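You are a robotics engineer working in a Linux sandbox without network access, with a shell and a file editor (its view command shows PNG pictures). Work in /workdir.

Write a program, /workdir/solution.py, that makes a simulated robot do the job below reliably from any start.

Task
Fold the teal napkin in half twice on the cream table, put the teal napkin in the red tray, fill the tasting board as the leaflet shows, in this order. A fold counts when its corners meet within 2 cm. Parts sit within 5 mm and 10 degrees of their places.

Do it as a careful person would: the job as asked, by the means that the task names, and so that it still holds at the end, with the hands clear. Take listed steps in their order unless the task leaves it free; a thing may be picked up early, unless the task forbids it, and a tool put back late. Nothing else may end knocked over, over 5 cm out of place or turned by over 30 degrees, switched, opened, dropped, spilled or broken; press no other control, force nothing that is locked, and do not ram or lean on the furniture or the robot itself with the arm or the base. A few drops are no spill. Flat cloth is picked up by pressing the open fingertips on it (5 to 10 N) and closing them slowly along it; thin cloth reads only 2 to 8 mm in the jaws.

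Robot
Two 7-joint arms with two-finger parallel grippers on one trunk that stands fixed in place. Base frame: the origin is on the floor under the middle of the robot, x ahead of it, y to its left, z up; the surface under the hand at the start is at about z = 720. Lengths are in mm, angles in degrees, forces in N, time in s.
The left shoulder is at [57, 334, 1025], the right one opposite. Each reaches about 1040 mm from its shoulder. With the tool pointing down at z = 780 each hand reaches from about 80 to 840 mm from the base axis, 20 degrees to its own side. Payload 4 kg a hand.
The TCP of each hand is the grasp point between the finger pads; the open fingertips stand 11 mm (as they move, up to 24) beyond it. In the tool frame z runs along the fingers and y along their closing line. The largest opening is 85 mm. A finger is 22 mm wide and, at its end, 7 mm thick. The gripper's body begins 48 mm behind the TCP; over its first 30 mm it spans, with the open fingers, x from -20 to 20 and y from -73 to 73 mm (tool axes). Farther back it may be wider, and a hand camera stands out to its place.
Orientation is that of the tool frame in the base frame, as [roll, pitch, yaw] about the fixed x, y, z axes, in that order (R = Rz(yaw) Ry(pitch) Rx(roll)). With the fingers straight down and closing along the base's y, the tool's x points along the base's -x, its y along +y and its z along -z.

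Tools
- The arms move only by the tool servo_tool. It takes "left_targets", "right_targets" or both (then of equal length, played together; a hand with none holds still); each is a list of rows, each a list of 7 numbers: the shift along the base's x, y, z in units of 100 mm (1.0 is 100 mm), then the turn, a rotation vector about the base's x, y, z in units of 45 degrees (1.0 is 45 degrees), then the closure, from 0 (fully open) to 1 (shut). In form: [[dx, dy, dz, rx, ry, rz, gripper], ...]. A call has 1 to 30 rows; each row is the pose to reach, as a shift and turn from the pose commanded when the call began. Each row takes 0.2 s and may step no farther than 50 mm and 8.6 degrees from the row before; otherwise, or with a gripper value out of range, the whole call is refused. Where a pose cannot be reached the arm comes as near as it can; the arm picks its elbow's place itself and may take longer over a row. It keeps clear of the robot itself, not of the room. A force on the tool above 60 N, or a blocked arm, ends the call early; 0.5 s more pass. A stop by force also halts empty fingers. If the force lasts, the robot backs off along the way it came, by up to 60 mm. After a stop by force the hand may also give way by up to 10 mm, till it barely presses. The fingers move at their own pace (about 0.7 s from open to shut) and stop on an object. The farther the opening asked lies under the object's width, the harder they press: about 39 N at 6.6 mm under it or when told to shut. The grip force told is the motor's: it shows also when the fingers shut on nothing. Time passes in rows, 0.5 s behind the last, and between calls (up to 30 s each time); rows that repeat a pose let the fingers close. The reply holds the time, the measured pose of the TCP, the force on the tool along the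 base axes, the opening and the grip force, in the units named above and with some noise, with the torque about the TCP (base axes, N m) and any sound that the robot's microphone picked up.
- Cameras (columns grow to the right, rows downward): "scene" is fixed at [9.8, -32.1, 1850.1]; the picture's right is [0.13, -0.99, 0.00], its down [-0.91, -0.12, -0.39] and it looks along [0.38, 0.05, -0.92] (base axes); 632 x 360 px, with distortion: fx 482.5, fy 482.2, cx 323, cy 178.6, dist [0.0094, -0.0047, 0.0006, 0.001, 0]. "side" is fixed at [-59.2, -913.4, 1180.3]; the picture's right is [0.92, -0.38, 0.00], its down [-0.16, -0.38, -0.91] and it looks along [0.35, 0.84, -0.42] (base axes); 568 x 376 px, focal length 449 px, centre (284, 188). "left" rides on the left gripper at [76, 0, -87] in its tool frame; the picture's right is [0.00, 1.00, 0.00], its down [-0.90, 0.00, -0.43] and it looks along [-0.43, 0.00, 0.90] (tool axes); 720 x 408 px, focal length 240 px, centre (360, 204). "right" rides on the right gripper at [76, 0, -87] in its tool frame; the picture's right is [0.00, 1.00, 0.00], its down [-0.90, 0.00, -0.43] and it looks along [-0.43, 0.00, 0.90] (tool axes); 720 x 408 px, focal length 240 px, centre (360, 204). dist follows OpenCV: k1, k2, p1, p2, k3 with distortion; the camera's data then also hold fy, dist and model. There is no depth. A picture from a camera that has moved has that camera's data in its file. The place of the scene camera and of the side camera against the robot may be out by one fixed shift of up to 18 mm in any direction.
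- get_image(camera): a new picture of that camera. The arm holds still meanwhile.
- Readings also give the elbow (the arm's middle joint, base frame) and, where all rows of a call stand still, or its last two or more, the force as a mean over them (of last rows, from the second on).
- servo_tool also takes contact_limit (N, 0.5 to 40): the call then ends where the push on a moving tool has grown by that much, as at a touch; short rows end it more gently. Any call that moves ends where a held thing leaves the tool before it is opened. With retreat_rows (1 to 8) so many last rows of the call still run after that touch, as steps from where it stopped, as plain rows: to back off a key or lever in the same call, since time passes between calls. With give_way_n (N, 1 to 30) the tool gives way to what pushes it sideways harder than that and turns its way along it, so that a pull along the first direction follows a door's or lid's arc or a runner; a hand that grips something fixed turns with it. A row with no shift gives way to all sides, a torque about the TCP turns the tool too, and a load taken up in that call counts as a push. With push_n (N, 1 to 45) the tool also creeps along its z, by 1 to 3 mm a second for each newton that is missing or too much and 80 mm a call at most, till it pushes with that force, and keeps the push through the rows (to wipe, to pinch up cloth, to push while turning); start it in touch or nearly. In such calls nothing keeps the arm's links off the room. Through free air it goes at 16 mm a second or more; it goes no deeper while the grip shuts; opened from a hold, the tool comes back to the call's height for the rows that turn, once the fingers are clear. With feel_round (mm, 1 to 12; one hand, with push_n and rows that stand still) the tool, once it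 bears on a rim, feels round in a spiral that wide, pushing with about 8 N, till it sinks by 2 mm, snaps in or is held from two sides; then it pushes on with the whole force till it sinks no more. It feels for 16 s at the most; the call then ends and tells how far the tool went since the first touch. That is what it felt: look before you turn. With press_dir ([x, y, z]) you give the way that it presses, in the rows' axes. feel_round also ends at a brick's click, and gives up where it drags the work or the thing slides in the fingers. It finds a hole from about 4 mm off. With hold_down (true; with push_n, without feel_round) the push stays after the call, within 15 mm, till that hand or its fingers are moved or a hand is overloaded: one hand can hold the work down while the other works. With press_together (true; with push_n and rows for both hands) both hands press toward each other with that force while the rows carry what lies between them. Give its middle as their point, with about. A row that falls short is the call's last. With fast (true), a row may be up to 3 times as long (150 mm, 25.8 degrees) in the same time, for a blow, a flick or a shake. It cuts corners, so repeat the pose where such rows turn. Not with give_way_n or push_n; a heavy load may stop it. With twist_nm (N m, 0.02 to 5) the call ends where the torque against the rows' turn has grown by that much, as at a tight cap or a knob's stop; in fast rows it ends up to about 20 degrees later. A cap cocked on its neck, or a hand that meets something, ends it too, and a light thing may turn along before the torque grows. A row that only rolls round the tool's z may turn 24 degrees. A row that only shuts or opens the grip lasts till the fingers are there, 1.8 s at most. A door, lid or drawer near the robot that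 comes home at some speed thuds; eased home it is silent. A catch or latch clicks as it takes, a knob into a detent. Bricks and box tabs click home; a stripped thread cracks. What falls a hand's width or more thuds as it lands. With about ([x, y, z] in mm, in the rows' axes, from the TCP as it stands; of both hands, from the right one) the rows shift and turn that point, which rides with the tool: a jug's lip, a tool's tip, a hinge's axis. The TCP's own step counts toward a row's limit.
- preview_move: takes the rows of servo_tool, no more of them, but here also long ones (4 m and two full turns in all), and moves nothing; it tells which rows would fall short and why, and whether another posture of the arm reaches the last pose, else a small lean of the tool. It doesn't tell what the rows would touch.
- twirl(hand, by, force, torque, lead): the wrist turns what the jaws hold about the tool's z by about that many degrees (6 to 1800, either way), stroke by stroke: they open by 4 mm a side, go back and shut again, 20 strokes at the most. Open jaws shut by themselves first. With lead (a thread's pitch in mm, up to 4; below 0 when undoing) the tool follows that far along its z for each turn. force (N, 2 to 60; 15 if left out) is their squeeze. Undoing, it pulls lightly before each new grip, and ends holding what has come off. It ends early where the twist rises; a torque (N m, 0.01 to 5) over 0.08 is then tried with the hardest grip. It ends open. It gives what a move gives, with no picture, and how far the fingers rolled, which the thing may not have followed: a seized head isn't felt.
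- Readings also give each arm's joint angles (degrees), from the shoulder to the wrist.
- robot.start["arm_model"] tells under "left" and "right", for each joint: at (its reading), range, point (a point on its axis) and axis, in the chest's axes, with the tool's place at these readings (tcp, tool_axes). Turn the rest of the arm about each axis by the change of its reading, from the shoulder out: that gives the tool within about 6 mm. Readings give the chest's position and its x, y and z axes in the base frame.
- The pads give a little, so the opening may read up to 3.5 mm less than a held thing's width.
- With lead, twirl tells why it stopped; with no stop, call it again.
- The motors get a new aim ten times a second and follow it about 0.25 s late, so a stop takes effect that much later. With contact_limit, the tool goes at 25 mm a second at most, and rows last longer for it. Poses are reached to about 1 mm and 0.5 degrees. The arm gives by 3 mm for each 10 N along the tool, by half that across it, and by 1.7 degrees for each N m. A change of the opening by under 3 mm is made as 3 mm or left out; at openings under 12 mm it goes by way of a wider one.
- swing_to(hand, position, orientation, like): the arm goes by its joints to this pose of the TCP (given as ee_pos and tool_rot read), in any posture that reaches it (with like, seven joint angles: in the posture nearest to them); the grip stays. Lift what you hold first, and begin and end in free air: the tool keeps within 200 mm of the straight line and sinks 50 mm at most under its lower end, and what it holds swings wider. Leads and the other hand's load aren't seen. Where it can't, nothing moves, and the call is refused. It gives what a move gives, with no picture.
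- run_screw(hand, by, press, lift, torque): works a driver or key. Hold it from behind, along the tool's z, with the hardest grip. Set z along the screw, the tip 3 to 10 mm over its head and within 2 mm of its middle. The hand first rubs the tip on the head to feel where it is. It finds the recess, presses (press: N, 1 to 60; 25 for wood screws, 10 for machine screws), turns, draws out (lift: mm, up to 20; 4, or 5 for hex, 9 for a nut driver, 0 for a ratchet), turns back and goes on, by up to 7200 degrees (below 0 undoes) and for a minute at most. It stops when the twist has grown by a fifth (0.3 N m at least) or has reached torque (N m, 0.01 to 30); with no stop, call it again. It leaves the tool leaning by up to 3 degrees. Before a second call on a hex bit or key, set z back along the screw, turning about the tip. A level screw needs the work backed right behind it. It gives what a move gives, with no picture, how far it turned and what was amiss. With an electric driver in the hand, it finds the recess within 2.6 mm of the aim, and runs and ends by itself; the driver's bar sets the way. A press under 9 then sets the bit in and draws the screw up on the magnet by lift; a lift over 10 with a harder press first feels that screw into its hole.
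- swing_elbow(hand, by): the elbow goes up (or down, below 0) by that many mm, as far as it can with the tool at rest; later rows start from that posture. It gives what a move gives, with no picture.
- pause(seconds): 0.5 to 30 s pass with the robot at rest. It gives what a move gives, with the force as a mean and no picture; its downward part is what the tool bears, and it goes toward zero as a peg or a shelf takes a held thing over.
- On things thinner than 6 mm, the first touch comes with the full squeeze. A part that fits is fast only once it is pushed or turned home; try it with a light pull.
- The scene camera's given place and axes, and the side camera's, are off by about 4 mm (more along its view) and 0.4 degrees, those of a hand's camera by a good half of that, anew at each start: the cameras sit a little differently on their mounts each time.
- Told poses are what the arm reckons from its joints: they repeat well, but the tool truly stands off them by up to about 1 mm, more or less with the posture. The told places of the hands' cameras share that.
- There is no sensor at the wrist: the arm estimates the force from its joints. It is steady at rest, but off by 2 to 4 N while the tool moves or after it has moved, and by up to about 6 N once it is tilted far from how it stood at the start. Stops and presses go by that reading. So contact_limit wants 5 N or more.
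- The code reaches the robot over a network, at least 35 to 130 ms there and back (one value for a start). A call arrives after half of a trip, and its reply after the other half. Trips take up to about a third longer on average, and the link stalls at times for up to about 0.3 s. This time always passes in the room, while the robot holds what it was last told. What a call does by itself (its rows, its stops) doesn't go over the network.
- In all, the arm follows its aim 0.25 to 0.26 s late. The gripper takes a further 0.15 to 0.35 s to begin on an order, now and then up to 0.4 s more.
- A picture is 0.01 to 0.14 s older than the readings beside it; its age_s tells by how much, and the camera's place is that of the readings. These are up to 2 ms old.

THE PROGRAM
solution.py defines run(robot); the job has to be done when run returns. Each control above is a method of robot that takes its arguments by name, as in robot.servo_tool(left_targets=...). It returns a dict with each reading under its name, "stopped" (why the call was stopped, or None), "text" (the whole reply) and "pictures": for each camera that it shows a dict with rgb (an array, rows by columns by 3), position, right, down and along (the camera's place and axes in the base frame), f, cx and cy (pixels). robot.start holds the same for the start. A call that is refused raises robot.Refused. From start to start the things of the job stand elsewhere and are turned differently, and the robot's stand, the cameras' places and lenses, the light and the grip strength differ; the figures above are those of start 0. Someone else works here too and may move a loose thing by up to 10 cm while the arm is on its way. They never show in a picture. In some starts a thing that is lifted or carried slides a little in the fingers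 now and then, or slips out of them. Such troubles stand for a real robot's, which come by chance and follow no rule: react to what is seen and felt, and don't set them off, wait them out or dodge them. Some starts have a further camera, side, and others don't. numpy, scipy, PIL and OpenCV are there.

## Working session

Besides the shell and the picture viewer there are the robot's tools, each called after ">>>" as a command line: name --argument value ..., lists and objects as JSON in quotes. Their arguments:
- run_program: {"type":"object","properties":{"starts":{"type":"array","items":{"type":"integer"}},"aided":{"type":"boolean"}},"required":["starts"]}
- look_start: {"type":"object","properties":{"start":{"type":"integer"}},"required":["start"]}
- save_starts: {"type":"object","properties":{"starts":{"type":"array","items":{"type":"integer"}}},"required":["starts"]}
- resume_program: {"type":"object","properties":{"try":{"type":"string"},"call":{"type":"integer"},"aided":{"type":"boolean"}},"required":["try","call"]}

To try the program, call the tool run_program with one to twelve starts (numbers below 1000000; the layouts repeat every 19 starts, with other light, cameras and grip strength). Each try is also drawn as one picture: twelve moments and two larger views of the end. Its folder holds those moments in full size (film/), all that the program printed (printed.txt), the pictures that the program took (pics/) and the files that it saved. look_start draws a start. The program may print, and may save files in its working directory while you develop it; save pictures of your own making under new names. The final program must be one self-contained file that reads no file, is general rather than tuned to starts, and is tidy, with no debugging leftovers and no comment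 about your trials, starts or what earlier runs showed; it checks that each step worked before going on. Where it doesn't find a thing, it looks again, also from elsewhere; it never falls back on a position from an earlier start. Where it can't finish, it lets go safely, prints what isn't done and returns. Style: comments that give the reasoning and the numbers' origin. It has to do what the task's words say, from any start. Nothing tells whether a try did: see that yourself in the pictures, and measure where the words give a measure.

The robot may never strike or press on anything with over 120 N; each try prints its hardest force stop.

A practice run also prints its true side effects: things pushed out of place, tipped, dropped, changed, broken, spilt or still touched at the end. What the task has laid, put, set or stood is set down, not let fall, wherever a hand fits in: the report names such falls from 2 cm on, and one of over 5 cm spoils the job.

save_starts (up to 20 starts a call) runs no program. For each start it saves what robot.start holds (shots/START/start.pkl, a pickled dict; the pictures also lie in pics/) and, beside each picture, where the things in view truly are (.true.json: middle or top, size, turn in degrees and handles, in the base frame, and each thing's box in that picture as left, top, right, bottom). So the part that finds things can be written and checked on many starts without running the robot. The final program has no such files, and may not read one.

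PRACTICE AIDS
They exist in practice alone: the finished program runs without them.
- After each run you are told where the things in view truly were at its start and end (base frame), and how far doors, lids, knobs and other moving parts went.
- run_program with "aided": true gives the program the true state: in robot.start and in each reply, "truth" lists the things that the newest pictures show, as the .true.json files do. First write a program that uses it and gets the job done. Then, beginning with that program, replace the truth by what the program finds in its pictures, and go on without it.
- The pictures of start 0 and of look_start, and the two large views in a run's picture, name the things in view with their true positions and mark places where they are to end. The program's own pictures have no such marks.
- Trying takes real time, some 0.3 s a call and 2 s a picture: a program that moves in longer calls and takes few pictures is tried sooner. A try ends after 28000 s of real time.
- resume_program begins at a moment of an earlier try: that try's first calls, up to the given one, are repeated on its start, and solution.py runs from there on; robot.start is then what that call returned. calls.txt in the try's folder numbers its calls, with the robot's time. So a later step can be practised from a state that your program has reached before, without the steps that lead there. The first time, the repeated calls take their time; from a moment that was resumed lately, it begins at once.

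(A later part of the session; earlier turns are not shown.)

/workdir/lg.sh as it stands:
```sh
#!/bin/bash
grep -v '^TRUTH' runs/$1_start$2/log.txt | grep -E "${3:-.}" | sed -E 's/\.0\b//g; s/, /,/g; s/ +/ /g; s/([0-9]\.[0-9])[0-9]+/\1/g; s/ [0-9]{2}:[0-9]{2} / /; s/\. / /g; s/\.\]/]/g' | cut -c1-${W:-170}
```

```bash
cd /workdir && for s in 38 40 42; do echo == $s; W=230 ./lg.sh 045 $s | grep -v found ; done
```

```text
== 38
lens right [1.1 0.4 0.1] 2 0
lens left [ 1.3 -0.2 4.4] 7 0.2
spot [ 450 -155]
DONE the whole job 77.2 58:12
DONE clearing the table 77.2 58:12
80.8 #35 look [[496,-26,721],[550,-143,739],[552,-195,721],[437,-163,721]] d 130 55 119 149 x 178 116 top 778 open 0.2
 area 0.2 True [185 149] [([493,-26],67,[57,54]),([389,-159],93,[84,83]),([553,-201],85,[24,39]),([557,-106],119,[23,34]),([555,-66],103,[54,24])]
 pinch right [504.5 -40.3 744.4] -60 [-0 -0] op 34 w 1.6 31.5
104 #45 hang [[445,-88,1164],[461,-92,883],[463,-39,743],[432,-51,877]] d 281 150 138 290 x 424 51 top 1164 open 0.1
115.6 #49 fan [[445,-534,786],[408,-324,721],[483,-125,722],[445,-328,722]] d 223 213 207 216 x 416 37 top 786 open 0.4
 area 0.4 True [457 160] [([483,-125],85,[29,24],400),([456,-125],114,[64,28],399),([370,-239],122,[59,54],296),([385,-296],125,[23,55],238),([436,-581],49,[321,210],83)]
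SETBACK no second corner shows
130.6 #55 look [[442,-536,735],[408,-324,721],[483,-125,723],[445,-328,722]] d 215 213 207 208 x 413 37 top 760 open 0.4
 area 0.4 True [416 158] [([456,-125],112,[64,28]),([371,-240],118,[54,49]),([364,-378],115,[177,73]),([441,-544],62,[29,182]),([481,-126],90,[28,24])]
 pinch right [ 469.3 -137.9 745 ] -138 [-0 -0] op 34 w 2 32
156.6 #65 hang [[434,-20,792],[506,-63,915],[436,-90,1140],[497,-27,925]] d 149 237 232 147 x 355 38 top 1169 open 0.1
168.2 #69 fan [[467,-167,729],[507,-295,721],[435,-536,761],[452,-300,723]] d 134 255 240 134 x 372 55 top 794 open 0.3
 area 0.3 True [134 433] [([508,-296],98,[29,29],239),([482,-262],112,[34,19],267),([469,-166],89,[24,48],359),([444,-148],93,[118,24],376),([428,-593],45,[123,321],93)]
 pinch left [ 392.1 -227.2 744.1] 137 [0 0] op 46 w 2 29.2
 hem 0 [118 24] span 318
190.4 #77 hang [[199,-38,934],[219,-136,867],[163,-374,1007],[174,-135,899]] d 120 282 262 106 x 346 55 top 1045 open 0.1
204.3 #82 tent [[514,-13,721],[433,-153,721],[512,-375,747],[404,-150,723]] d 162 237 251 176 x 363 29 top 777 open 0.3
 area 0.3 False [145 391] [([521,-6],117,[49,24],355),([513,-395],39,[17,29],55),([539,-385],48,[79,14],51)]
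SETBACK no second corner shows
221.6 #90 look [[514,-13,721],[433,-153,721],[509,-379,732],[404,-150,722]] d 162 239 252 176 x 366 29 top 750 open 0.4
 area 0.4 True [379 178] [([517,-6],113,[58,30]),([402,-151],125,[63,142]),([508,-379],82,[23,23]),([550,4],97,[34,74])]
 pinch right [542.2 -13.2 744.7] -110 [0 0] op 34 w 2 31.9
249.2 #100 hang [[448,-83,1128],[464,-65,947],[403,-75,805],[485,-54,973]] d 183 155 188 162 x 326 35 top 1174 open 0.0
261 #104 fan [[448,-530,750],[477,-289,721],[410,-203,729],[491,-308,727]] d 244 109 133 227 x 330 24 top 796 open 0.3
 area 0.3 True [135 392] [([461,-208],105,[44,58],318),([417,-206],71,[18,44],321),([376,-238],116,[172,48],296),([432,-595],40,[22,223],93),([447,-589],28,[19,10],88),([462,-560],121,[179,19],69)]
SETBACK the first grip was not on a corner
276.4 #110 look [[471,-553,725],[477,-289,721],[410,-203,729],[491,-308,726]] d 264 109 133 246 x 355 24 top 756 open 0.3
 area 0.3 True [133 353] [([377,-237],118,[108,48]),([440,-557],86,[19,38]),([462,-209],106,[44,54]),([416,-205],68,[17,44])]
 pinch right [ 426.8 -210.9 745.8] -208 [0 0] op 34 w 0.4 29.2
 pinch right [ 449.1 -215.1 744.3] -223 [0 0] op 46 w 3.6 7.8
314.9 #127 hang [[480,-44,792],[475,-118,967],[433,-106,1153],[401,-110,924]] d 190 191 231 167 x 369 86 top 1156 open 0.0
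325.4 #130 fan [[536,-215,728],[467,-399,739],[432,-533,791],[389,-369,721]] d 197 148 183 213 x 340 85 top 793 open 0.3
 area 0.3 True [380 172] [([512,-194],91,[83,29],323),([346,-387],118,[114,94],163),([429,-573],92,[33,16],89),([535,-217],91,[29,39],306)]
SETBACK the first grip was not on a corner
337.8 #137 look [[536,-215,728],[470,-395,736],[406,-533,725],[386,-369,721]] d 192 153 165 215 x 344 89 top 769 open 0.3
 area 0.3 True [360 169] [([349,-376],108,[79,79]),([415,-529],118,[24,19]),([452,-557],98,[88,46]),([533,-217],92,[29,40]),([510,-194],91,[79,29])]
 pinch right [ 512.2 -228.3 743.2] -92 [-0 -0] op 46 w 2.4 23.2
360.2 #147 hang [[443,-102,1141],[441,-66,877],[416,-68,782],[459,-75,914]] d 266 98 139 229 x 362 42 top 1157 open 0.0
370.9 #150 fan [[443,-532,776],[487,-321,721],[396,-156,730],[513,-318,722]] d 222 189 200 232 x 382 26 top 792 open 0.3
 area 0.4 True [178 404] [([395,-165],85,[24,48],348),([419,-564],80,[14,39],84)]
SETBACK no second corner shows
386.2 #156 look [[427,-538,726],[487,-321,721],[396,-156,730],[513,-318,722]] d 225 189 200 236 x 383 26 top 751 open 0.4
 area 0.4 True [175 386] [([446,-547],36,[103,233]),([396,-164],83,[24,48])]
 pinch right [ 391 -183.5 745.2] -109 [ 0 -0] op 34 w 2.4 31.9
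407.3 #166 hang [[362,-15,785],[510,-81,898],[444,-103,1164],[417,-114,919]] d 198 275 247 175 x 398 101 top 1169 open 0.1
418.8 #170 fan [[361,-136,730],[489,-299,721],[445,-549,786],[413,-361,723]] d 207 262 201 231 x 425 98 top 790 open 0.3
 area 0.4 True [157 450] [([518,-242],101,[164,23],294),([359,-142],114,[24,104],392),([435,-583],52,[54,23],84)]
 pinch left [ 427.7 -184.3 743.6] 70 [-0 0] op 46 w 1.6 24.8
 hem 1 [ 24 104] span 326
438.2 #178 hang [[192,-1,972],[184,-155,864],[174,-394,1032],[172,-244,806]] d 188 292 271 295 x 398 107 top 1036 open 0.2
453.7 #183 tent [[474,10,726],[343,-159,721],[526,-394,771],[306,-250,721]] d 214 302 268 310 x 410 98 top 775 open 0.5
 area 0.5 True [312 291] [([530,-29],121,[64,216],340),([475,6],99,[216,29],377),([305,-252],98,[224,94],250),([514,-405],74,[18,74],56),([534,-392],71,[59,11],49)]
 pinch left [ 336.3 -242.9 743.8] 196 [0 0] op 46 w 2 22.4
 flat False -1
SETBACK the arm fell short of its aim
TEXT 479.4 ["left hand out of reach,approached as far as the arm can: row 1 (row 1: the arm can't take that pose from this posture; short by 0 mm and 3 degrees)[[272,103,1309],[305,-278,1363]]"]
493.8 #198 look [[451,-10,729],[513,-247,721],[424,-289,723],[439,-19,724]] d 245 98 270 16 x 280 240 top 772 open 0.2
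 area 0.2 True [122 275] [([446,-13],90,[29,68]),([428,-75],111,[18,39]),([426,-300],47,[28,19]),([545,-278],88,[78,54])]
LIMIT
== 40
lens right [-1.3 1.3 0.4] 2 0
lens left [-0.4 0.7 2.2] 8 0.2
spot [522 -70]
DONE the whole job 67.3 58:21
74 #36 AIM strawberry taster [0.3 0.7]
 78.6 gripped foot [594.3 84.7 720 ] true [595 83 720] tilt 0 yaw -123 w 48.8 18 F [-2 2 3]
 85.8 above foot [621.5 463.9 726.2] to mouth [0.4 0.1 6.2] true [622 462 726] tilt 0 yaw -125 w 48.8 18.3 F [-2 3 1]
 87.5 lowered foot [621.1 463.6 719.9] to mouth [-0 -0.2 -0.1] true [621 462 720] tilt 0 yaw -125 w 48.8 18.1 F [-3 4 3]
 91.2 released true [621 462 720] tilt 0 yaw -125 w 64 0.1 F [-2 3 1]
DONE clearing the table 91.2 58:53
98 #50 look [[565,52,721],[595,-68,721],[599,-140,721],[452,-46,721]] d 124 72 174 150 x 195 145 top 787 open 0.2
 area 0.2 True [190 162] [([566,48],77,[58,54]),([437,-60],87,[33,122]),([516,-154],119,[79,29]),([599,-144],78,[54,83]),([617,19],107,[53,83])]
 pinch right [571.6 32.7 744.6] -69 [0 0] op 34 w 1.9 31.2
120.2 #60 hang [[446,-8,1165],[389,21,883],[407,77,752],[433,2,880]] d 289 144 151 285 x 423 48 top 1165 open 0.1
131.8 #64 fan [[444,-453,787],[391,-220,721],[371,-25,728],[472,-228,721]] d 248 196 227 236 x 438 81 top 787 open 0.3
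 area 0.3 True [128 468] [([509,-158],119,[104,44],290),([367,-24],41,[322,184],422),([434,-492],28,[123,34],80)]
SETBACK no second corner shows
148.4 #72 look [[436,-467,739],[391,-220,721],[371,-24,728],[472,-228,721]] d 252 197 228 242 x 448 81 top 747 open 0.3
 area 0.3 True [123 429] [([371,-28],44,[323,173]),([435,-458],31,[23,114])]
 pinch right [378.4 -47.6 743.4] -68 [0 0] op 34 w 1.6 31
171.7 #82 hang [[510,34,762],[435,20,881],[445,-9,1165],[421,-11,908]] d 141 286 258 177 x 410 43 top 1178 open 0.0
183.2 #86 fan [[553,-36,725],[422,-215,722],[445,-455,786],[405,-248,721]] d 222 249 221 259 x 437 37 top 799 open 0.4
 area 0.5 True [480 167] [([553,-40],49,[208,50],414),([343,-278],124,[84,128],196),([429,-503],35,[44,73],88)]
SETBACK no second corner shows
198.4 #92 look [[553,-36,725],[422,-215,722],[439,-464,722],[405,-248,721]] d 222 250 219 259 x 443 37 top 746 open 0.4
 area 0.4 True [429 163] [([447,-460],42,[23,87]),([554,-40],48,[207,237])]
 pinch right [540.3 -57.4 743.3] -119 [ 0 -0] op 34 w 1.9 30.8
220.4 #102 hang [[445,1,1166],[430,26,905],[384,50,770],[443,4,908]] d 263 145 157 258 x 404 26 top 1171 open 0.0
231.7 #106 fan [[445,-446,788],[438,-202,723],[348,-38,721],[451,-222,721]] d 253 187 211 234 x 425 24 top 793 open 0.3
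 area 0.4 True [150 466] [([343,-39],41,[33,68],413),([432,-497],46,[178,203],83)]
SETBACK no second corner shows
246.7 #112 look [[445,-459,721],[438,-202,723],[348,-37,721],[451,-222,721]] d 257 188 212 237 x 433 24 top 754 open 0.3
 area 0.3 True [144 420] [([345,-42],35,[121,67]),([451,-455],46,[108,321])]
 pinch right [349.7 -51.8 743.2] -72 [-0 0] op 34 w 1.6 31
274.6 #122 hang [[490,81,766],[426,32,887],[445,-1,1158],[453,-3,906]] d 145 274 252 167 x 403 48 top 1176 open 0.0
285.8 #126 fan [[561,-34,727],[441,-201,722],[445,-447,780],[422,-235,721]] d 206 253 221 244 x 432 39 top 798 open 0.4
 area 0.4 True [502 162] [([561,-32],44,[212,213],424),([374,-273],115,[33,88],186),([427,-519],17,[37,218],102)]
SETBACK no second corner shows
300.9 #132 look [[561,-33,726],[441,-201,722],[443,-454,721],[422,-235,721]] d 206 253 220 245 x 437 39 top 748 open 0.4
 area 0.4 True [428 159] [([449,-450],42,[68,137]),([561,-33],44,[208,208])]
 pinch right [ 446.7 -435 743.2] -97 [0 0] op 34 w 1.9 31.3
320.1 #141 hang [[513,72,783],[430,46,923],[444,-6,1154],[429,6,920]] d 165 237 235 174 x 385 40 top 1174 open 0.1
331.7 #145 fan [[559,-49,726],[449,-211,722],[445,-452,776],[434,-238,721]] d 196 247 221 227 x 422 31 top 797 open 0.3
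 area 0.4 True [484 161] [([559,-48],44,[133,158],408),([426,-519],37,[163,320],102)]
SETBACK no second corner shows
342.3 #150 look [[559,-49,726],[449,-211,721],[442,-463,724],[434,-237,721]] d 196 252 226 226 x 430 30 top 747 open 0.4
 area 0.4 True [420 157] [([440,-459],47,[291,103]),([563,-46],35,[128,29])]
 pinch right [548.9 -66.2 743.2] -113 [-0 -0] op 34 w 2.4 30.7
364.8 #160 hang [[445,-9,1158],[449,21,916],[406,83,772],[454,-7,918]] d 244 163 178 240 x 399 29 top 1168 open 0.1
376.1 #164 fan [[445,-454,779],[436,-232,722],[348,-49,721],[450,-227,730]] d 229 203 205 232 x 420 17 top 790 open 0.4
 area 0.4 True [162 456] [([344,-54],60,[27,37],398),([433,-500],64,[49,173],85)]
SETBACK no second corner shows
391.2 #170 look [[445,-468,733],[436,-232,722],[348,-49,721],[450,-227,730]] d 236 203 205 241 x 430 17 top 748 open 0.4
 area 0.4 True [157 423] [([345,-58],58,[33,32]),([445,-466],10,[34,27])]
SETBACK the napkin's corner is no longer where it was
403.7 #175 look [[445,-468,733],[436,-232,722],[348,-49,721],[450,-227,730]] d 236 203 205 241 x 430 17 top 748 open 0.4
 area 0.4 True [157 424] [([345,-59],66,[33,18]),([445,-466],14,[38,28])]
 pinch right [358.8 -64.6 744 ] -48 [0 0] op 34 w 1.9 30.4
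427.9 #185 hang [[438,66,779],[403,35,927],[445,-10,1163],[396,65,913]] d 155 244 266 140 x 392 34 top 1176 open 0.1
440 #189 fan [[541,-54,727],[466,-247,721],[444,-455,785],[429,-234,721]] d 207 219 231 212 x 417 39 top 799 open 0.4
 area 0.4 True [456 165] [([548,-62],86,[17,24],391),([426,-512],27,[298,38],96)]
SETBACK no second corner shows
GIVEUP folding the napkin: the napkin would not lie flat
DONE putting the tray back 470.2 18:41
DONE clearing the left hand 470.2 18:41
DONE clearing the right hand 473.4 18:45
473.4 #206 END [[540,-54,726],[466,-247,721],[463,-472,729],[429,-234,721]] d 207 225 241 212 x 425 39 top 749 open 0.4
== 42
lens right [0 1.7 0.5] 2 0
lens left [-0.2 -1.1 -0.1] 8 0.3
spot [ 450 -110]
DONE the whole job 72.9 58:29
DONE clearing the table 72.9 58:29
76.6 #35 look [[471,35,724],[496,-65,721],[480,-162,721],[361,-45,721]] d 103 98 167 136 x 197 136 top 783 open 0.2
 area 0.2 True [194 177] [([472,32],89,[34,53]),([340,-21],90,[104,94]),([358,-155],61,[23,54]),([478,-164],78,[54,103]),([524,14],100,[53,88])]
 pinch right [507 3.9 744.8] -150 [ 0 -0] op 34 w 0 17.1
 pinch right [491.7 3.1 743.8] -147 [-0 0] op 46 w 1.9 20.9
120.2 #52 hang [[458,-19,1116],[475,-5,933],[500,-47,785],[425,16,888]] d 184 156 142 233 x 335 70 top 1148 open 0.1
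130.6 #55 fan [[461,-448,754],[488,-267,743],[491,-168,724],[430,-210,720]] d 183 101 74 242 x 283 85 top 790 open 0.3
 area 0.3 True [153 344] [([528,-265],108,[29,184],219),([526,-198],96,[44,44],279),([492,-169],86,[59,44],300),([403,-195],119,[33,47],274),([375,-210],112,[79,33],265),([431,-524],80,[14,112],85),([447,-521],103,[23,13],81)]
SETBACK the first grip was not on a corner
145.5 #61 look [[486,-474,725],[488,-265,742],[491,-168,724],[430,-210,720]] d 210 99 74 270 x 306 83 top 758 open 0.3
 area 0.3 True [147 318] [([400,-195],124,[29,49]),([375,-210],104,[248,29]),([443,-502],78,[42,104]),([477,-475],119,[29,39]),([529,-259],111,[29,114]),([524,-198],96,[39,39]),([492,-171],92,[63,39])]
 pinch right [ 495.2 -202.4 743.3] -85 [-0 -0] op 46 w 2.9 21.1
173.2 #71 hang [[472,5,851],[457,32,1022],[420,-35,1121],[417,25,1003]] d 174 125 132 163 x 278 45 top 1161 open 0.0
183.5 #74 fan [[480,-172,721],[469,-324,731],[422,-465,759],[372,-318,743]] d 153 151 156 183 x 301 98 top 799 open 0.2
 area 0.3 True [360 151] [([526,-311],117,[127,29],179),([478,-174],94,[44,34],293),([438,-161],101,[69,43],304),([416,-510],114,[18,18],80),([430,-533],36,[43,18],93)]
SETBACK the first grip was not on a corner
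200.2 #82 look [[480,-172,721],[471,-322,730],[446,-484,725],[372,-318,743]] d 151 164 183 183 x 314 100 top 774 open 0.3
 area 0.3 True [326 148] [([438,-161],105,[64,42]),([464,-507],104,[18,18]),([525,-314],117,[99,24]),([476,-175],95,[40,29])]
 pinch right [ 450.1 -191.9 743.2] -68 [-0 0] op 46 w 1.9 20.3
228.3 #92 hang [[443,-45,1121],[389,-42,964],[488,55,801],[424,-32,855]] d 166 214 121 267 x 338 115 top 1163 open 0.1
239.4 #95 fan [[443,-475,758],[386,-283,723],[574,-135,729],[443,-251,731]] d 203 239 175 226 x 366 66 top 800 open 0.3
 area 0.3 False [413 155] [([384,-285],104,[59,58],193),([408,-520],75,[18,79],89),([448,-529],49,[324,16],88)]
SETBACK the first grip was not on a corner
257.1 #103 look [[404,-492,725],[386,-283,724],[574,-134,729],[443,-252,731]] d 210 240 176 243 x 396 65 top 768 open 0.3
 area 0.3 True [397 152] [([385,-286],102,[59,48]),([405,-492],105,[33,103]),([436,-507],110,[39,33]),([574,-130],80,[157,28])]
SETBACK no hand can get at the napkin there
261.9 #106 look [[404,-492,725],[386,-283,724],[574,-134,729],[443,-252,731]] d 210 240 176 243 x 396 65 top 768 open 0.3
 area 0.3 True [398 153] [([385,-285],103,[59,48]),([405,-492],106,[34,99]),([436,-507],110,[39,34]),([574,-130],81,[157,29])]
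 pinch right [ 568.1 -150.8 744.6] -108 [-0 0] op 34 w 1.9 20.9
284.4 #116 hang [[409,4,756],[514,-25,915],[446,-48,1165],[511,-26,889]] d 193 260 284 170 x 414 26 top 1165 open 0.0
295.9 #120 fan [[441,-77,727],[460,-278,721],[445,-494,786],[457,-268,721]] d 202 226 235 192 x 421 10 top 786 open 0.3
 area 0.3 True [450 115] [([511,-165],124,[25,323],322),([510,-127],91,[68,23],358),([440,-77],91,[44,79],402),([417,-111],116,[49,44],369),([411,-198],123,[39,58],285),([430,-532],18,[292,89],80)]
 pinch left [ 477.8 -119.1 743 ] 238 [ 0 -0] op 46 w 2.4 21
 hem 1 [44 79] span 342
319.9 #128 hang [[218,38,998],[221,-112,877],[206,-355,1033],[221,-119,834]] d 193 289 309 227 x 395 44 top 1034 open 0.2
333.9 #133 tent [[557,54,721],[432,-114,721],[577,-355,749],[386,-118,721]] d 209 283 306 243 x 410 46 top 754 open 0.3
 area 0.3 True [395 201] [([594,18],103,[51,54],355),([555,51],101,[44,49],389),([519,24],103,[43,44],365),([385,-118],94,[269,184],290),([578,-346],63,[168,23],20)]
 pinch left [ 417.2 -122.7 742.4] 171 [-0 -0] op 46 w 5.5 2.6
 flat False -1
356 #142 hang [[681,26,781],[715,-241,795],[662,-259,1048],[668,24,1023]] d 270 259 284 242 x 391 353 top 1054 open 0.1
361.6 #144 trailed [[584,66,721],[534,-240,721],[297,-260,743],[301,25,722]] d 310 239 286 286 x 435 353 top 745 open 0.7
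388.5 #156 look [[586,62,721],[526,-242,721],[280,-247,732],[282,38,721]] d 310 246 285 305 x 435 371 top 742 open 0.8
 area 0.8 True [314 307] [([281,39],85,[247,49]),([274,-247],41,[39,99]),([535,-254],91,[282,228]),([586,61],92,[253,79])]
 pinch right [ 520.6 -225 743.2] -60 [ 0 -0] op 46 w 1.7 20.1
 pinch left [569.1 21.2 742.4] 40 [-0 -0] op 46 w 2.4 21.5
 flat True 1
430.1 #172 hang [[218,29,1097],[223,-244,1037],[217,-276,834],[176,24,821]] d 280 206 303 279 x 403 347 top 1097 open 0.1
437.7 #175 trailed [[596,29,759],[570,-258,721],[331,-293,721],[305,24,721]] d 291 242 318 294 x 419 387 top 759 open 0.8
459.9 #186 look [[622,12,729],[550,-277,721],[316,-292,721],[310,23,721]] d 298 234 315 312 x 431 384 top 747 open 0.8
 area 0.9 True [316 318] [([309,23],87,[313,288]),([313,-295],88,[263,315]),([577,-278],76,[83,42]),([623,11],94,[253,69])]
LIMIT
```

```bash
cd /workdir && ls exp q 2>/dev/null | tr '\n' ' '; grep -il 'apex\|triangle' -r exp q src_* 2>/dev/null; ls runs | sed 's/_start.*//' | uniq -c | tr '\n' ' '; for s in 46 50; do echo == $s; W=230 ./lg.sh 045 $s | grep -v 'found\|lens\|foot' ; done
```

```text
exp: common.py e1.py e10.py e11.py e2.py e3.py e4.py e5.py e6.py e7.py e8.py e9.py lib.py old_napkin.txt p1.py q.py r1.py rel.py  q: exp/e7.py
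exp/old_napkin.txt
      1 002       2 003       2 004       1 005       1 006       1 007       1 008       2 009       6 010      10 011       4 012       1 013       1 014       1 015       1 016       1 017       1 018       1 019       1 020       1 021       1 022      12 023      12 024       1 025       1 026      12 027       1 028      12 029       1 030       1 031      12 032       1 033       1 034       1 035       1 036       1 037       1 038       1 039       1 040       1 041       1 042       1 043      12 044      12 045 == 46
spot [ 450 -185]
DONE the whole job 62.9 57:45
DONE clearing the table 62.9 57:45
66.5 #35 look [[457,-63,721],[450,-171,724],[417,-238,721],[328,-117,721]] d 108 75 150 140 x 180 133 top 789 open 0.2
 area 0.2 True [208 159] [([289,-106],99,[44,74]),([309,-223],102,[98,78]),([417,-241],83,[34,29]),([498,-102],99,[53,84]),([455,-67],86,[53,53])]
 pinch right [459.2 -82.5 745.2] -85 [-0 0] op 34 w 3.2 11.7
92.7 #45 hang [[444,-121,1169],[519,-92,986],[425,-76,794],[472,-102,898]] d 200 214 117 273 x 378 100 top 1169 open 0.1
104.1 #49 fan [[443,-566,791],[446,-399,732],[386,-214,721],[483,-348,720]] d 177 195 165 233 x 363 64 top 791 open 0.3
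 area 0.4 True [167 399] [([515,-309],124,[128,69],257),([369,-207],93,[83,74],357),([406,-574],118,[36,34],72),([434,-599],73,[79,39],75)]
 pinch left [ 411.7 -236.9 743.5] 71 [-0 -0] op 46 w 1.9 36.3
 hem 1 [83 74] span 344
128.6 #57 hang [[171,-428,1037],[161,-299,863],[194,-48,974],[177,-182,873]] d 217 276 169 296 x 386 119 top 1042 open 0.1
143.8 #62 tent [[521,-429,777],[372,-326,726],[479,-36,721],[387,-195,721]] d 188 309 184 275 x 399 132 top 777 open 0.4
 area 0.4 False [397 173] [([478,-34],90,[139,64],385),([380,-199],106,[34,39],261),([370,-330],93,[144,104],178),([500,-410],123,[34,24],45),([526,-437],51,[28,23],47)]
SETBACK no second corner shows
160.7 #70 look [[546,-432,744],[372,-326,726],[479,-36,721],[387,-195,721]] d 205 309 184 286 x 402 132 top 757 open 0.4
 area 0.4 True [380 199] [([480,-38],90,[138,74]),([384,-200],106,[34,44]),([374,-328],94,[154,103]),([547,-436],46,[98,44]),([545,-69],121,[73,257])]
 pinch right [486.2 -50.7 745 ] -72 [ 0 -0] op 34 w 1.6 36
189.2 #80 hang [[501,-6,762],[445,-98,882],[445,-122,1162],[460,-110,890]] d 161 281 273 170 x 420 21 top 1162 open 0.0
200.6 #84 fan [[394,-133,725],[467,-332,721],[444,-568,784],[440,-366,721]] d 212 245 212 238 x 442 43 top 784 open 0.3
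 area 0.3 True [107 466] [([495,-385],108,[18,149],182),([396,-134],47,[129,108],423),([438,-612],39,[122,297],83)]
SETBACK no second corner shows
217.3 #92 look [[395,-130,725],[467,-332,721],[434,-568,735],[440,-366,721]] d 214 239 203 240 x 440 43 top 761 open 0.3
 area 0.3 True [104 417] [([439,-562],47,[118,233]),([400,-134],46,[123,39])]
 pinch right [ 403.5 -148.7 743.6] -82 [ 0 -0] op 34 w 1.9 36.2
246.3 #102 hang [[445,-121,1164],[417,-129,918],[456,-8,763],[437,-130,901]] d 248 200 185 263 x 417 26 top 1168 open 0.0
257.6 #106 fan [[443,-566,786],[369,-311,722],[562,-147,740],[402,-303,721]] d 273 254 224 274 x 438 34 top 790 open 0.4
 area 0.4 True [469 163] [([562,-142],50,[159,198],428),([367,-311],98,[109,40],257),([431,-593],29,[322,113],71)]
SETBACK no second corner shows
274.3 #114 look [[429,-566,734],[370,-311,722],[564,-146,737],[402,-303,721]] d 262 255 226 265 x 441 33 top 764 open 0.4
 area 0.4 True [429 160] [([372,-312],102,[99,44]),([432,-557],29,[142,34]),([563,-146],52,[154,188])]
 pinch right [ 552.4 -163.5 743.6] -122 [0 0] op 34 w 1.9 35.6
296.6 #124 hang [[403,-18,774],[445,-139,916],[445,-112,1168],[458,-88,917]] d 191 253 252 168 x 407 53 top 1170 open 0.1
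308 #128 fan [[402,-137,731],[485,-349,721],[444,-557,789],[457,-325,721]] d 228 223 242 196 x 426 37 top 791 open 0.4
 area 0.5 True [462 188] [([396,-131],46,[38,168],425),([434,-608],59,[109,114],81)]
SETBACK no second corner shows
324.5 #136 look [[401,-137,730],[485,-349,721],[437,-564,731],[457,-325,720]] d 228 221 240 196 x 429 37 top 761 open 0.4
 area 0.4 True [409 185] [([401,-140],41,[34,164]),([436,-556],45,[22,188])]
 pinch right [ 354.5 -242.5 745.3] -200 [0 0] op 34 w 0 28.7
 pinch right [ 370.9 -240.3 743.5] -197 [ 0 -0] op 46 w 1.6 35.3
359.2 #153 hang [[420,-161,1042],[405,-61,886],[454,-140,840],[459,-147,975]] d 186 104 135 79 x 206 135 top 1151 open 0.1
369.5 #156 fan [[442,-510,725],[450,-281,726],[413,-299,721],[394,-411,731]] d 229 41 114 110 x 213 142 top 788 open 0.2
 area 0.2 True [315 117] [([449,-281],99,[28,54],260),([413,-296],81,[29,23],248),([404,-323],119,[30,29],223),([419,-600],82,[32,54],89),([524,-339],100,[27,34],219)]
SETBACK the first grip was not on a corner
381.7 #163 look [[440,-509,724],[449,-280,724],[413,-299,721],[394,-408,732]] d 229 41 111 111 x 212 140 top 766 open 0.2
 area 0.2 True [283 112] [([450,-283],100,[24,54]),([415,-300],82,[24,24]),([444,-572],89,[44,34]),([524,-335],89,[19,25]),([514,-300],102,[39,23])]
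 pinch right [ 468 -309.2 744.6] -61 [-0 0] op 46 w 2.4 35.8
404.4 #173 hang [[475,-130,890],[439,-126,1108],[374,-121,928],[454,-106,856]] d 221 191 109 47 x 108 253 top 1153 open 0.1
414.9 #176 fan [[454,-353,721],[438,-547,739],[404,-395,727],[448,-261,721]] d 195 156 141 92 x 66 287 top 792 open 0.3
 area 0.4 True [162 376] [([355,-241],97,[109,88],313),([427,-610],37,[28,297],94),([446,-590],89,[34,13],77)]
SETBACK the first grip was not on a corner
430.2 #182 look [[456,-354,721],[451,-571,725],[404,-394,726],[448,-260,721]] d 217 183 141 94 x 66 311 top 768 open 0.3
 area 0.3 True [154 334] [([362,-240],94,[99,84]),([453,-570],76,[24,33])]
 pinch right [ 387.8 -267 743.7] -51 [-0 0] op 46 w 2.4 35.7
458.8 #192 hang [[437,-115,1006],[459,-49,814],[435,-101,842],[427,-146,1077]] d 204 64 239 78 x 165 282 top 1158 open 0.1
469.2 #195 fan [[435,-435,743],[542,-264,721],[400,-286,731],[423,-523,725]] d 203 144 238 91 x 154 285 top 795 open 0.3
 area 0.3 True [367 153] [([543,-260],75,[44,43],298),([397,-290],51,[74,58],256),([433,-596],58,[15,18],83),([453,-625],38,[74,34],105)]
SETBACK the first grip was not on a corner
485.7 #203 look [[435,-432,739],[542,-264,721],[400,-286,731],[420,-518,724]] d 200 144 233 89 x 150 282 top 761 open 0.3
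 area 0.3 True [326 146] [([401,-288],47,[69,54]),([460,-590],60,[92,82]),([543,-263],74,[44,39])]
LIMIT
== 50
spot [450 -55]
DONE the whole job 72.5 58:01
DONE clearing the table 72.5 58:01
76.2 #35 look [[462,109,721],[499,-1,721],[499,-73,721],[361,-4,721]] d 116 72 154 152 x 186 138 top 774 open 0.2
 area 0.2 True [204 160] [([461,108],78,[39,57]),([329,-13],95,[116,69]),([415,-94],125,[83,109]),([496,-77],85,[49,83]),([516,86],92,[57,106])]
 pinch right [468.8 93.6 744.6] -65 [ 0 -0] op 34 w 1.7 40.4
100.1 #45 hang [[445,17,1173],[444,95,884],[508,50,744],[416,92,890]] d 299 160 178 294 x 435 29 top 1173 open 0.1
111.3 #49 fan [[445,-431,794],[391,-171,734],[541,-35,724],[395,-179,723]] d 272 203 205 267 x 413 14 top 794 open 0.3
 area 0.4 True [447 159] [([545,-37],48,[38,144],400),([393,-171],125,[29,54],261),([431,-474],55,[29,63],78)]
SETBACK no second corner shows
126.5 #55 look [[447,-457,732],[391,-171,734],[541,-35,724],[395,-179,723]] d 291 203 205 283 x 432 14 top 760 open 0.3
 area 0.4 True [425 159] [([394,-168],125,[29,54]),([446,-461],47,[58,198]),([546,-35],49,[43,148])]
 pinch right [539.7 -50.7 743.4] -104 [-0 -0] op 34 w 1.7 40.8
154.4 #65 hang [[433,127,757],[424,-25,904],[445,14,1161],[456,15,884]] d 212 261 277 171 x 420 55 top 1175 open 0.1
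165.8 #69 fan [[383,-8,723],[457,-253,721],[445,-432,783],[444,-170,724]] d 256 190 269 173 x 433 84 top 797 open 0.3
 area 0.4 True [131 495] [([388,-3],43,[28,118],424),([432,-502],8,[295,34],99)]
SETBACK no second corner shows
182.4 #77 look [[384,-5,723],[457,-253,721],[451,-428,725],[445,-169,725]] d 259 175 259 175 x 428 85 top 757 open 0.3
 area 0.3 True [129 423] [([387,-4],28,[28,112]),([450,-434],64,[28,173])]
 pinch right [399 -19.6 743.5] -52 [ 0 -0] op 34 w 2 41
212 #87 hang [[445,6,1161],[415,46,915],[419,100,779],[404,34,914]] d 251 146 151 252 x 394 16 top 1179 open 0.1
223.3 #91 fan [[444,-440,783],[434,-235,721],[403,-45,722],[440,-171,721]] d 214 193 131 276 x 402 64 top 802 open 0.4
 area 0.4 True [468 169] [([555,-163],120,[184,324],285),([426,-26],84,[42,187],398),([371,-232],117,[273,24],209),([428,-502],37,[323,103],100)]
 pinch left [ 488.4 -118.7 743.3] 222 [-0 -0] op 46 w 1.7 40.3
 hem 1 [ 42 187] span 309
241.3 #99 hang [[174,-268,1029],[140,-84,814],[179,74,927],[178,-19,860]] d 285 198 115 301 x 357 88 top 1048 open 0.1
255.2 #104 tent [[526,-268,768],[302,-102,724],[437,92,721],[384,-25,721]] d 282 236 128 285 x 374 113 top 787 open 0.5
 area 0.6 False [289 301] [([451,123],89,[268,94],382),([301,-101],97,[258,270],271),([539,-279],42,[74,33],52)]
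 pinch left [332.2 -93.7 742.7] 191 [ 0 -0] op 46 w 2 41.2
 flat False -1
273.2 #113 hang [[663,-205,1041],[662,92,1045],[667,86,788],[668,-187,790]] d 297 257 273 252 x 386 378 top 1062 open 0.1
278.9 #115 trailed [[299,-206,739],[299,91,745],[519,107,723],[517,-182,725]] d 297 222 289 220 x 383 350 top 759 open 0.7
305.9 #127 look [[285,-196,724],[287,94,721],[518,106,722],[517,-183,725]] d 290 231 289 232 x 381 360 top 749 open 0.7
 area 0.8 True [283 308] [([286,94],101,[89,261]),([289,-202],28,[43,38]),([517,-183],105,[99,19]),([547,112],92,[261,212])]
 pinch right [525.7 80.4 745 ] -128 [5 7] op 46 w 2 41.1
 pinch left [322 77.1 742.8] 132 [ 0 -0] op 46 w 2 40.8
 flat True 1
SETBACK the arm fell short of its aim
360.2 #148 look [[418,87,721],[496,54,721],[465,-212,721],[397,-185,721]] d 85 268 73 273 x 303 259 top 762 open 0.3
 area 0.3 True [292 150] [([343,78],92,[178,73]),([332,-193],100,[28,69]),([465,-211],91,[24,29]),([488,-193],93,[33,24]),([492,54],43,[33,38]),([415,88],113,[70,23])]
 pinch right [362.3 65.4 745.1] -41 [ 0 -0] op 34 w 2 6.3
389.2 #158 hang [[462,-17,1091],[393,36,965],[453,10,812],[485,35,860]] d 153 166 63 238 x 280 140 top 1162 open 0.1
400.4 #162 fan [[382,-434,743],[414,-269,739],[460,-169,721],[457,-182,721]] d 168 112 13 264 x 277 99 top 785 open 0.3
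 area 0.4 True [370 143] [([558,-157],93,[123,169],292),([441,-116],94,[59,123],309),([414,-178],101,[32,63],250),([375,-457],125,[55,94],97),([414,-500],77,[29,58],102),([446,-476],104,[279,17],78)]
SETBACK the first grip was not on a corner
415.6 #168 look [[394,-429,721],[414,-270,739],[460,-169,721],[457,-182,721]] d 161 112 13 255 x 268 100 top 759 open 0.3
 area 0.3 True [326 141] [([441,-115],91,[64,122]),([413,-187],63,[23,39]),([450,-454],96,[99,39]),([556,-157],91,[122,138])]
 pinch right [ 456.6 -144.7 744.5] -64 [-0 -0] op 46 w 3.1 41.1
444.3 #178 hang [[420,105,836],[413,54,906],[438,51,1110],[399,37,978]] d 87 206 138 159 x 280 75 top 1161 open 0.1
454.5 #181 fan [[366,-81,724],[421,-202,724],[443,-381,746],[423,-264,721]] d 133 182 121 192 x 311 62 top 798 open 0.3
 area 0.3 True [153 384] [([530,-164],105,[174,173],262),([369,-83],51,[163,174],336),([427,-472],68,[17,108],88),([452,-461],53,[129,11],78)]
SETBACK the first grip was not on a corner
469.4 #187 look [[366,-82,724],[421,-202,724],[446,-386,726],[423,-264,721]] d 132 186 124 191 x 314 62 top 765 open 0.3
 area 0.3 True [153 363] [([367,-80],46,[163,176]),([437,-448],78,[29,53]),([529,-161],102,[173,157])]
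LIMIT
```

```bash
cd /workdir && grep -n -i -B3 -A25 'apex\|triangle' exp/e7.py | head -90; ls runs/045_start40/pics | head -80 | tr '\n' ' '; cat pk.py | head -30
```

```text
30-    if v==2: a.play({'right':[P(50,L),P(150,L-40),P(260,L-110),P(350,L-190),P(405,L-245),P(430,L-260),P(430,L-260)]},fast=True)
31-    if v==3: job.go({'right':[P(60,L-20,0,40),P(120,L-50,0,-40),P(180,L-85,0,40),P(240,L-120,0,-40),P(300,L-160,0,40),P(360,L-205,0,-30),P(430,L-260)]},step=48)
32-    o=n.look_left(np.array([x0+10,y0-130])); d(f'fan v{v}')
33:    apex=n.tips('right')[:2]; tail=max(o.corners,key=lambda c:norm(c.p-apex)); log('tail',tail.p.round(),round(tail.angle),np.round(tail.lengths))
34-    for j in range(4):
35:        t=np.array(a.thing('teal napkin')['own_corners'][2][:2]); u=unit(apex-t); xy=t+(32+0*j)*u
36-        pose=job.fingertips_at('left',at(xy,TABLE),a.allowed_yaw('left',xy,bearing(u),180,90),32,level=True)
37-        pinch4(n,'left',pose,(idx+j)%4,(5,7,9)[(idx+j)%3])
38-        if j<3:
39-            n.let_go(['left']); a.picture('left')
40-    a.move({'left':a.pose('left').shifted(40*UP)},step=15)
41-    for lim in (5,5,5):
42-        p=a.pose('left'); u=unit(p.p-a.pose('right').p)
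43-        s=a.move({'left':p.shifted(u*70)},step=5,contact_limit=lim)
44-        log('pull',bool(s),round(norm(a.pose('left').p-p.p)),'span',round(norm(n.tips('left')-n.tips('right'))),[(a.width(h),a.squeeze(h),round(norm(a.force(h)),1)) for h in HANDS],s and s[:60])
45-        if min(a.width(h) for h in HANDS)<0.5: break
46-    a.picture('left'); d('end')
000_left.json 000_left.png 000_right.json 000_right.png 000_scene.json 000_scene.png 000_side.json 000_side.png 004_left.json 004_left.png 005_right.json 005_right.png 008_left.json 008_left.png 009_right.json 009_right.png 012_right.json 012_right.png 016_right.json 016_right.png 019_left.json 019_left.png 023_left.json 023_left.png 025_left.json 025_left.png 028_left.json 028_left.png 033_right.json 033_right.png 043_right.json 043_right.png 047_left.json 047_left.png 061_left.json 061_left.png 065_right.json 065_right.png 067_right.json 067_right.png 078_scene.json 078_scene.png 083_left.json 083_left.png 091_right.json 091_right.png 093_right.json 093_right.png 095_right.json 095_right.png 105_scene.json 105_scene.png 110_left.json 110_left.png 117_right.json 117_right.png 119_right.json 119_right.png 129_scene.json 129_scene.png 133_left.json 133_left.png 140_right.json 140_right.png 143_right.json 143_right.png 152_scene.json 152_scene.png 156_left.json 156_left.png 163_right.json 163_right.png 165_right.json 165_right.png 173_scene.json 173_scene.png 177_left.json 177_left.png 183_right.json 183_right.png """pictures of logged tags: pk.py RUN TAG[,TAG] [-n LAST] starts... -> prints files"""
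import sys,re,glob
def files(run,s,tags):
    d=f'runs/{run}_start{s}'; calls=[l.split() for l in open(d+'/calls.txt')]
    pics=[f for f in sorted(glob.glob(d+'/pics/*.png'),key=lambda f:int(f.split('/')[-1].split('_')[0])) if '/000_' not in f]
    gi=[c for c in calls if c[-1]=='get_image']; off=len(gi)-len(pics); out=[]
    for l in open(d+'/log.txt'):
        m=re.match(r'\s*([\d.]+) (?:#\d+ )?(\w+)',l)
        if m and m[2] in tags:
            cand=[i for i,c in enumerate(gi) if float(c[1])<float(m[1])+0.8]
            out.append(pics[cand[-1]-off])
    return out
if __name__=='__main__':
    a=sys.argv[3:]; n=None
    if '-n' in a: i=a.index('-n'); n=int(a[i+1]); del a[i:i+2]
    for s in a:
        f=files(sys.argv[1],s,sys.argv[2].split(','))
        print(*(f[-n:] if n else f))
```

```bash
cd /workdir && cat mont.py crop.py; F=""; for s in 40 46 50 38; do F="$F $(python3 pk.py 045 fan $s | cut -d' ' -f1-3)"; done; python3 mont.py 3 640 $F
```

```text
import sys,cv2,numpy as np,glob
def mont(files,out,cols=2,w=640):
    ims=[]
    for f in files:
        im=cv2.imread(f) if isinstance(f,str) else f
        im=cv2.resize(im,(w,int(im.shape[0]*w/im.shape[1])),interpolation=cv2.INTER_AREA)
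        if isinstance(f,str): cv2.putText(im,f.split('/')[-1][:-4],(4,14),0,0.45,(0,0,255),1)
        ims.append(im)
    h=max(i.shape[0] for i in ims)
    ims=[np.pad(i,((0,h-i.shape[0]),(0,0),(0,0))) for i in ims]
    while len(ims)%cols: ims.append(ims[0]*0)
    cv2.imwrite(out,np.vstack([np.hstack(ims[k:k+cols]) for k in range(0,len(ims),cols)]))
if __name__=='__main__':
    mont(sys.argv[3:],'/workdir/view/m.png',int(sys.argv[1]),int(sys.argv[2]))
import sys,cv2,mont
cols,w,x0,y0,x1,y1=map(int,sys.argv[1:7]); ims=[]
for f in sys.argv[7:]:
    im=cv2.imread(f)[y0:y1,x0:x1]; im=cv2.resize(im,(w,int(w*(y1-y0)/(x1-x0))),interpolation=cv2.INTER_CUBIC)
    cv2.putText(im,f.split('/')[-3].split('start')[-1]+':'+f.split('/')[-1][:-4],(4,14),0,0.45,(0,0,255),1); ims.append(im)
mont.mont(ims,'/workdir/view/m.png',cols,w)
```

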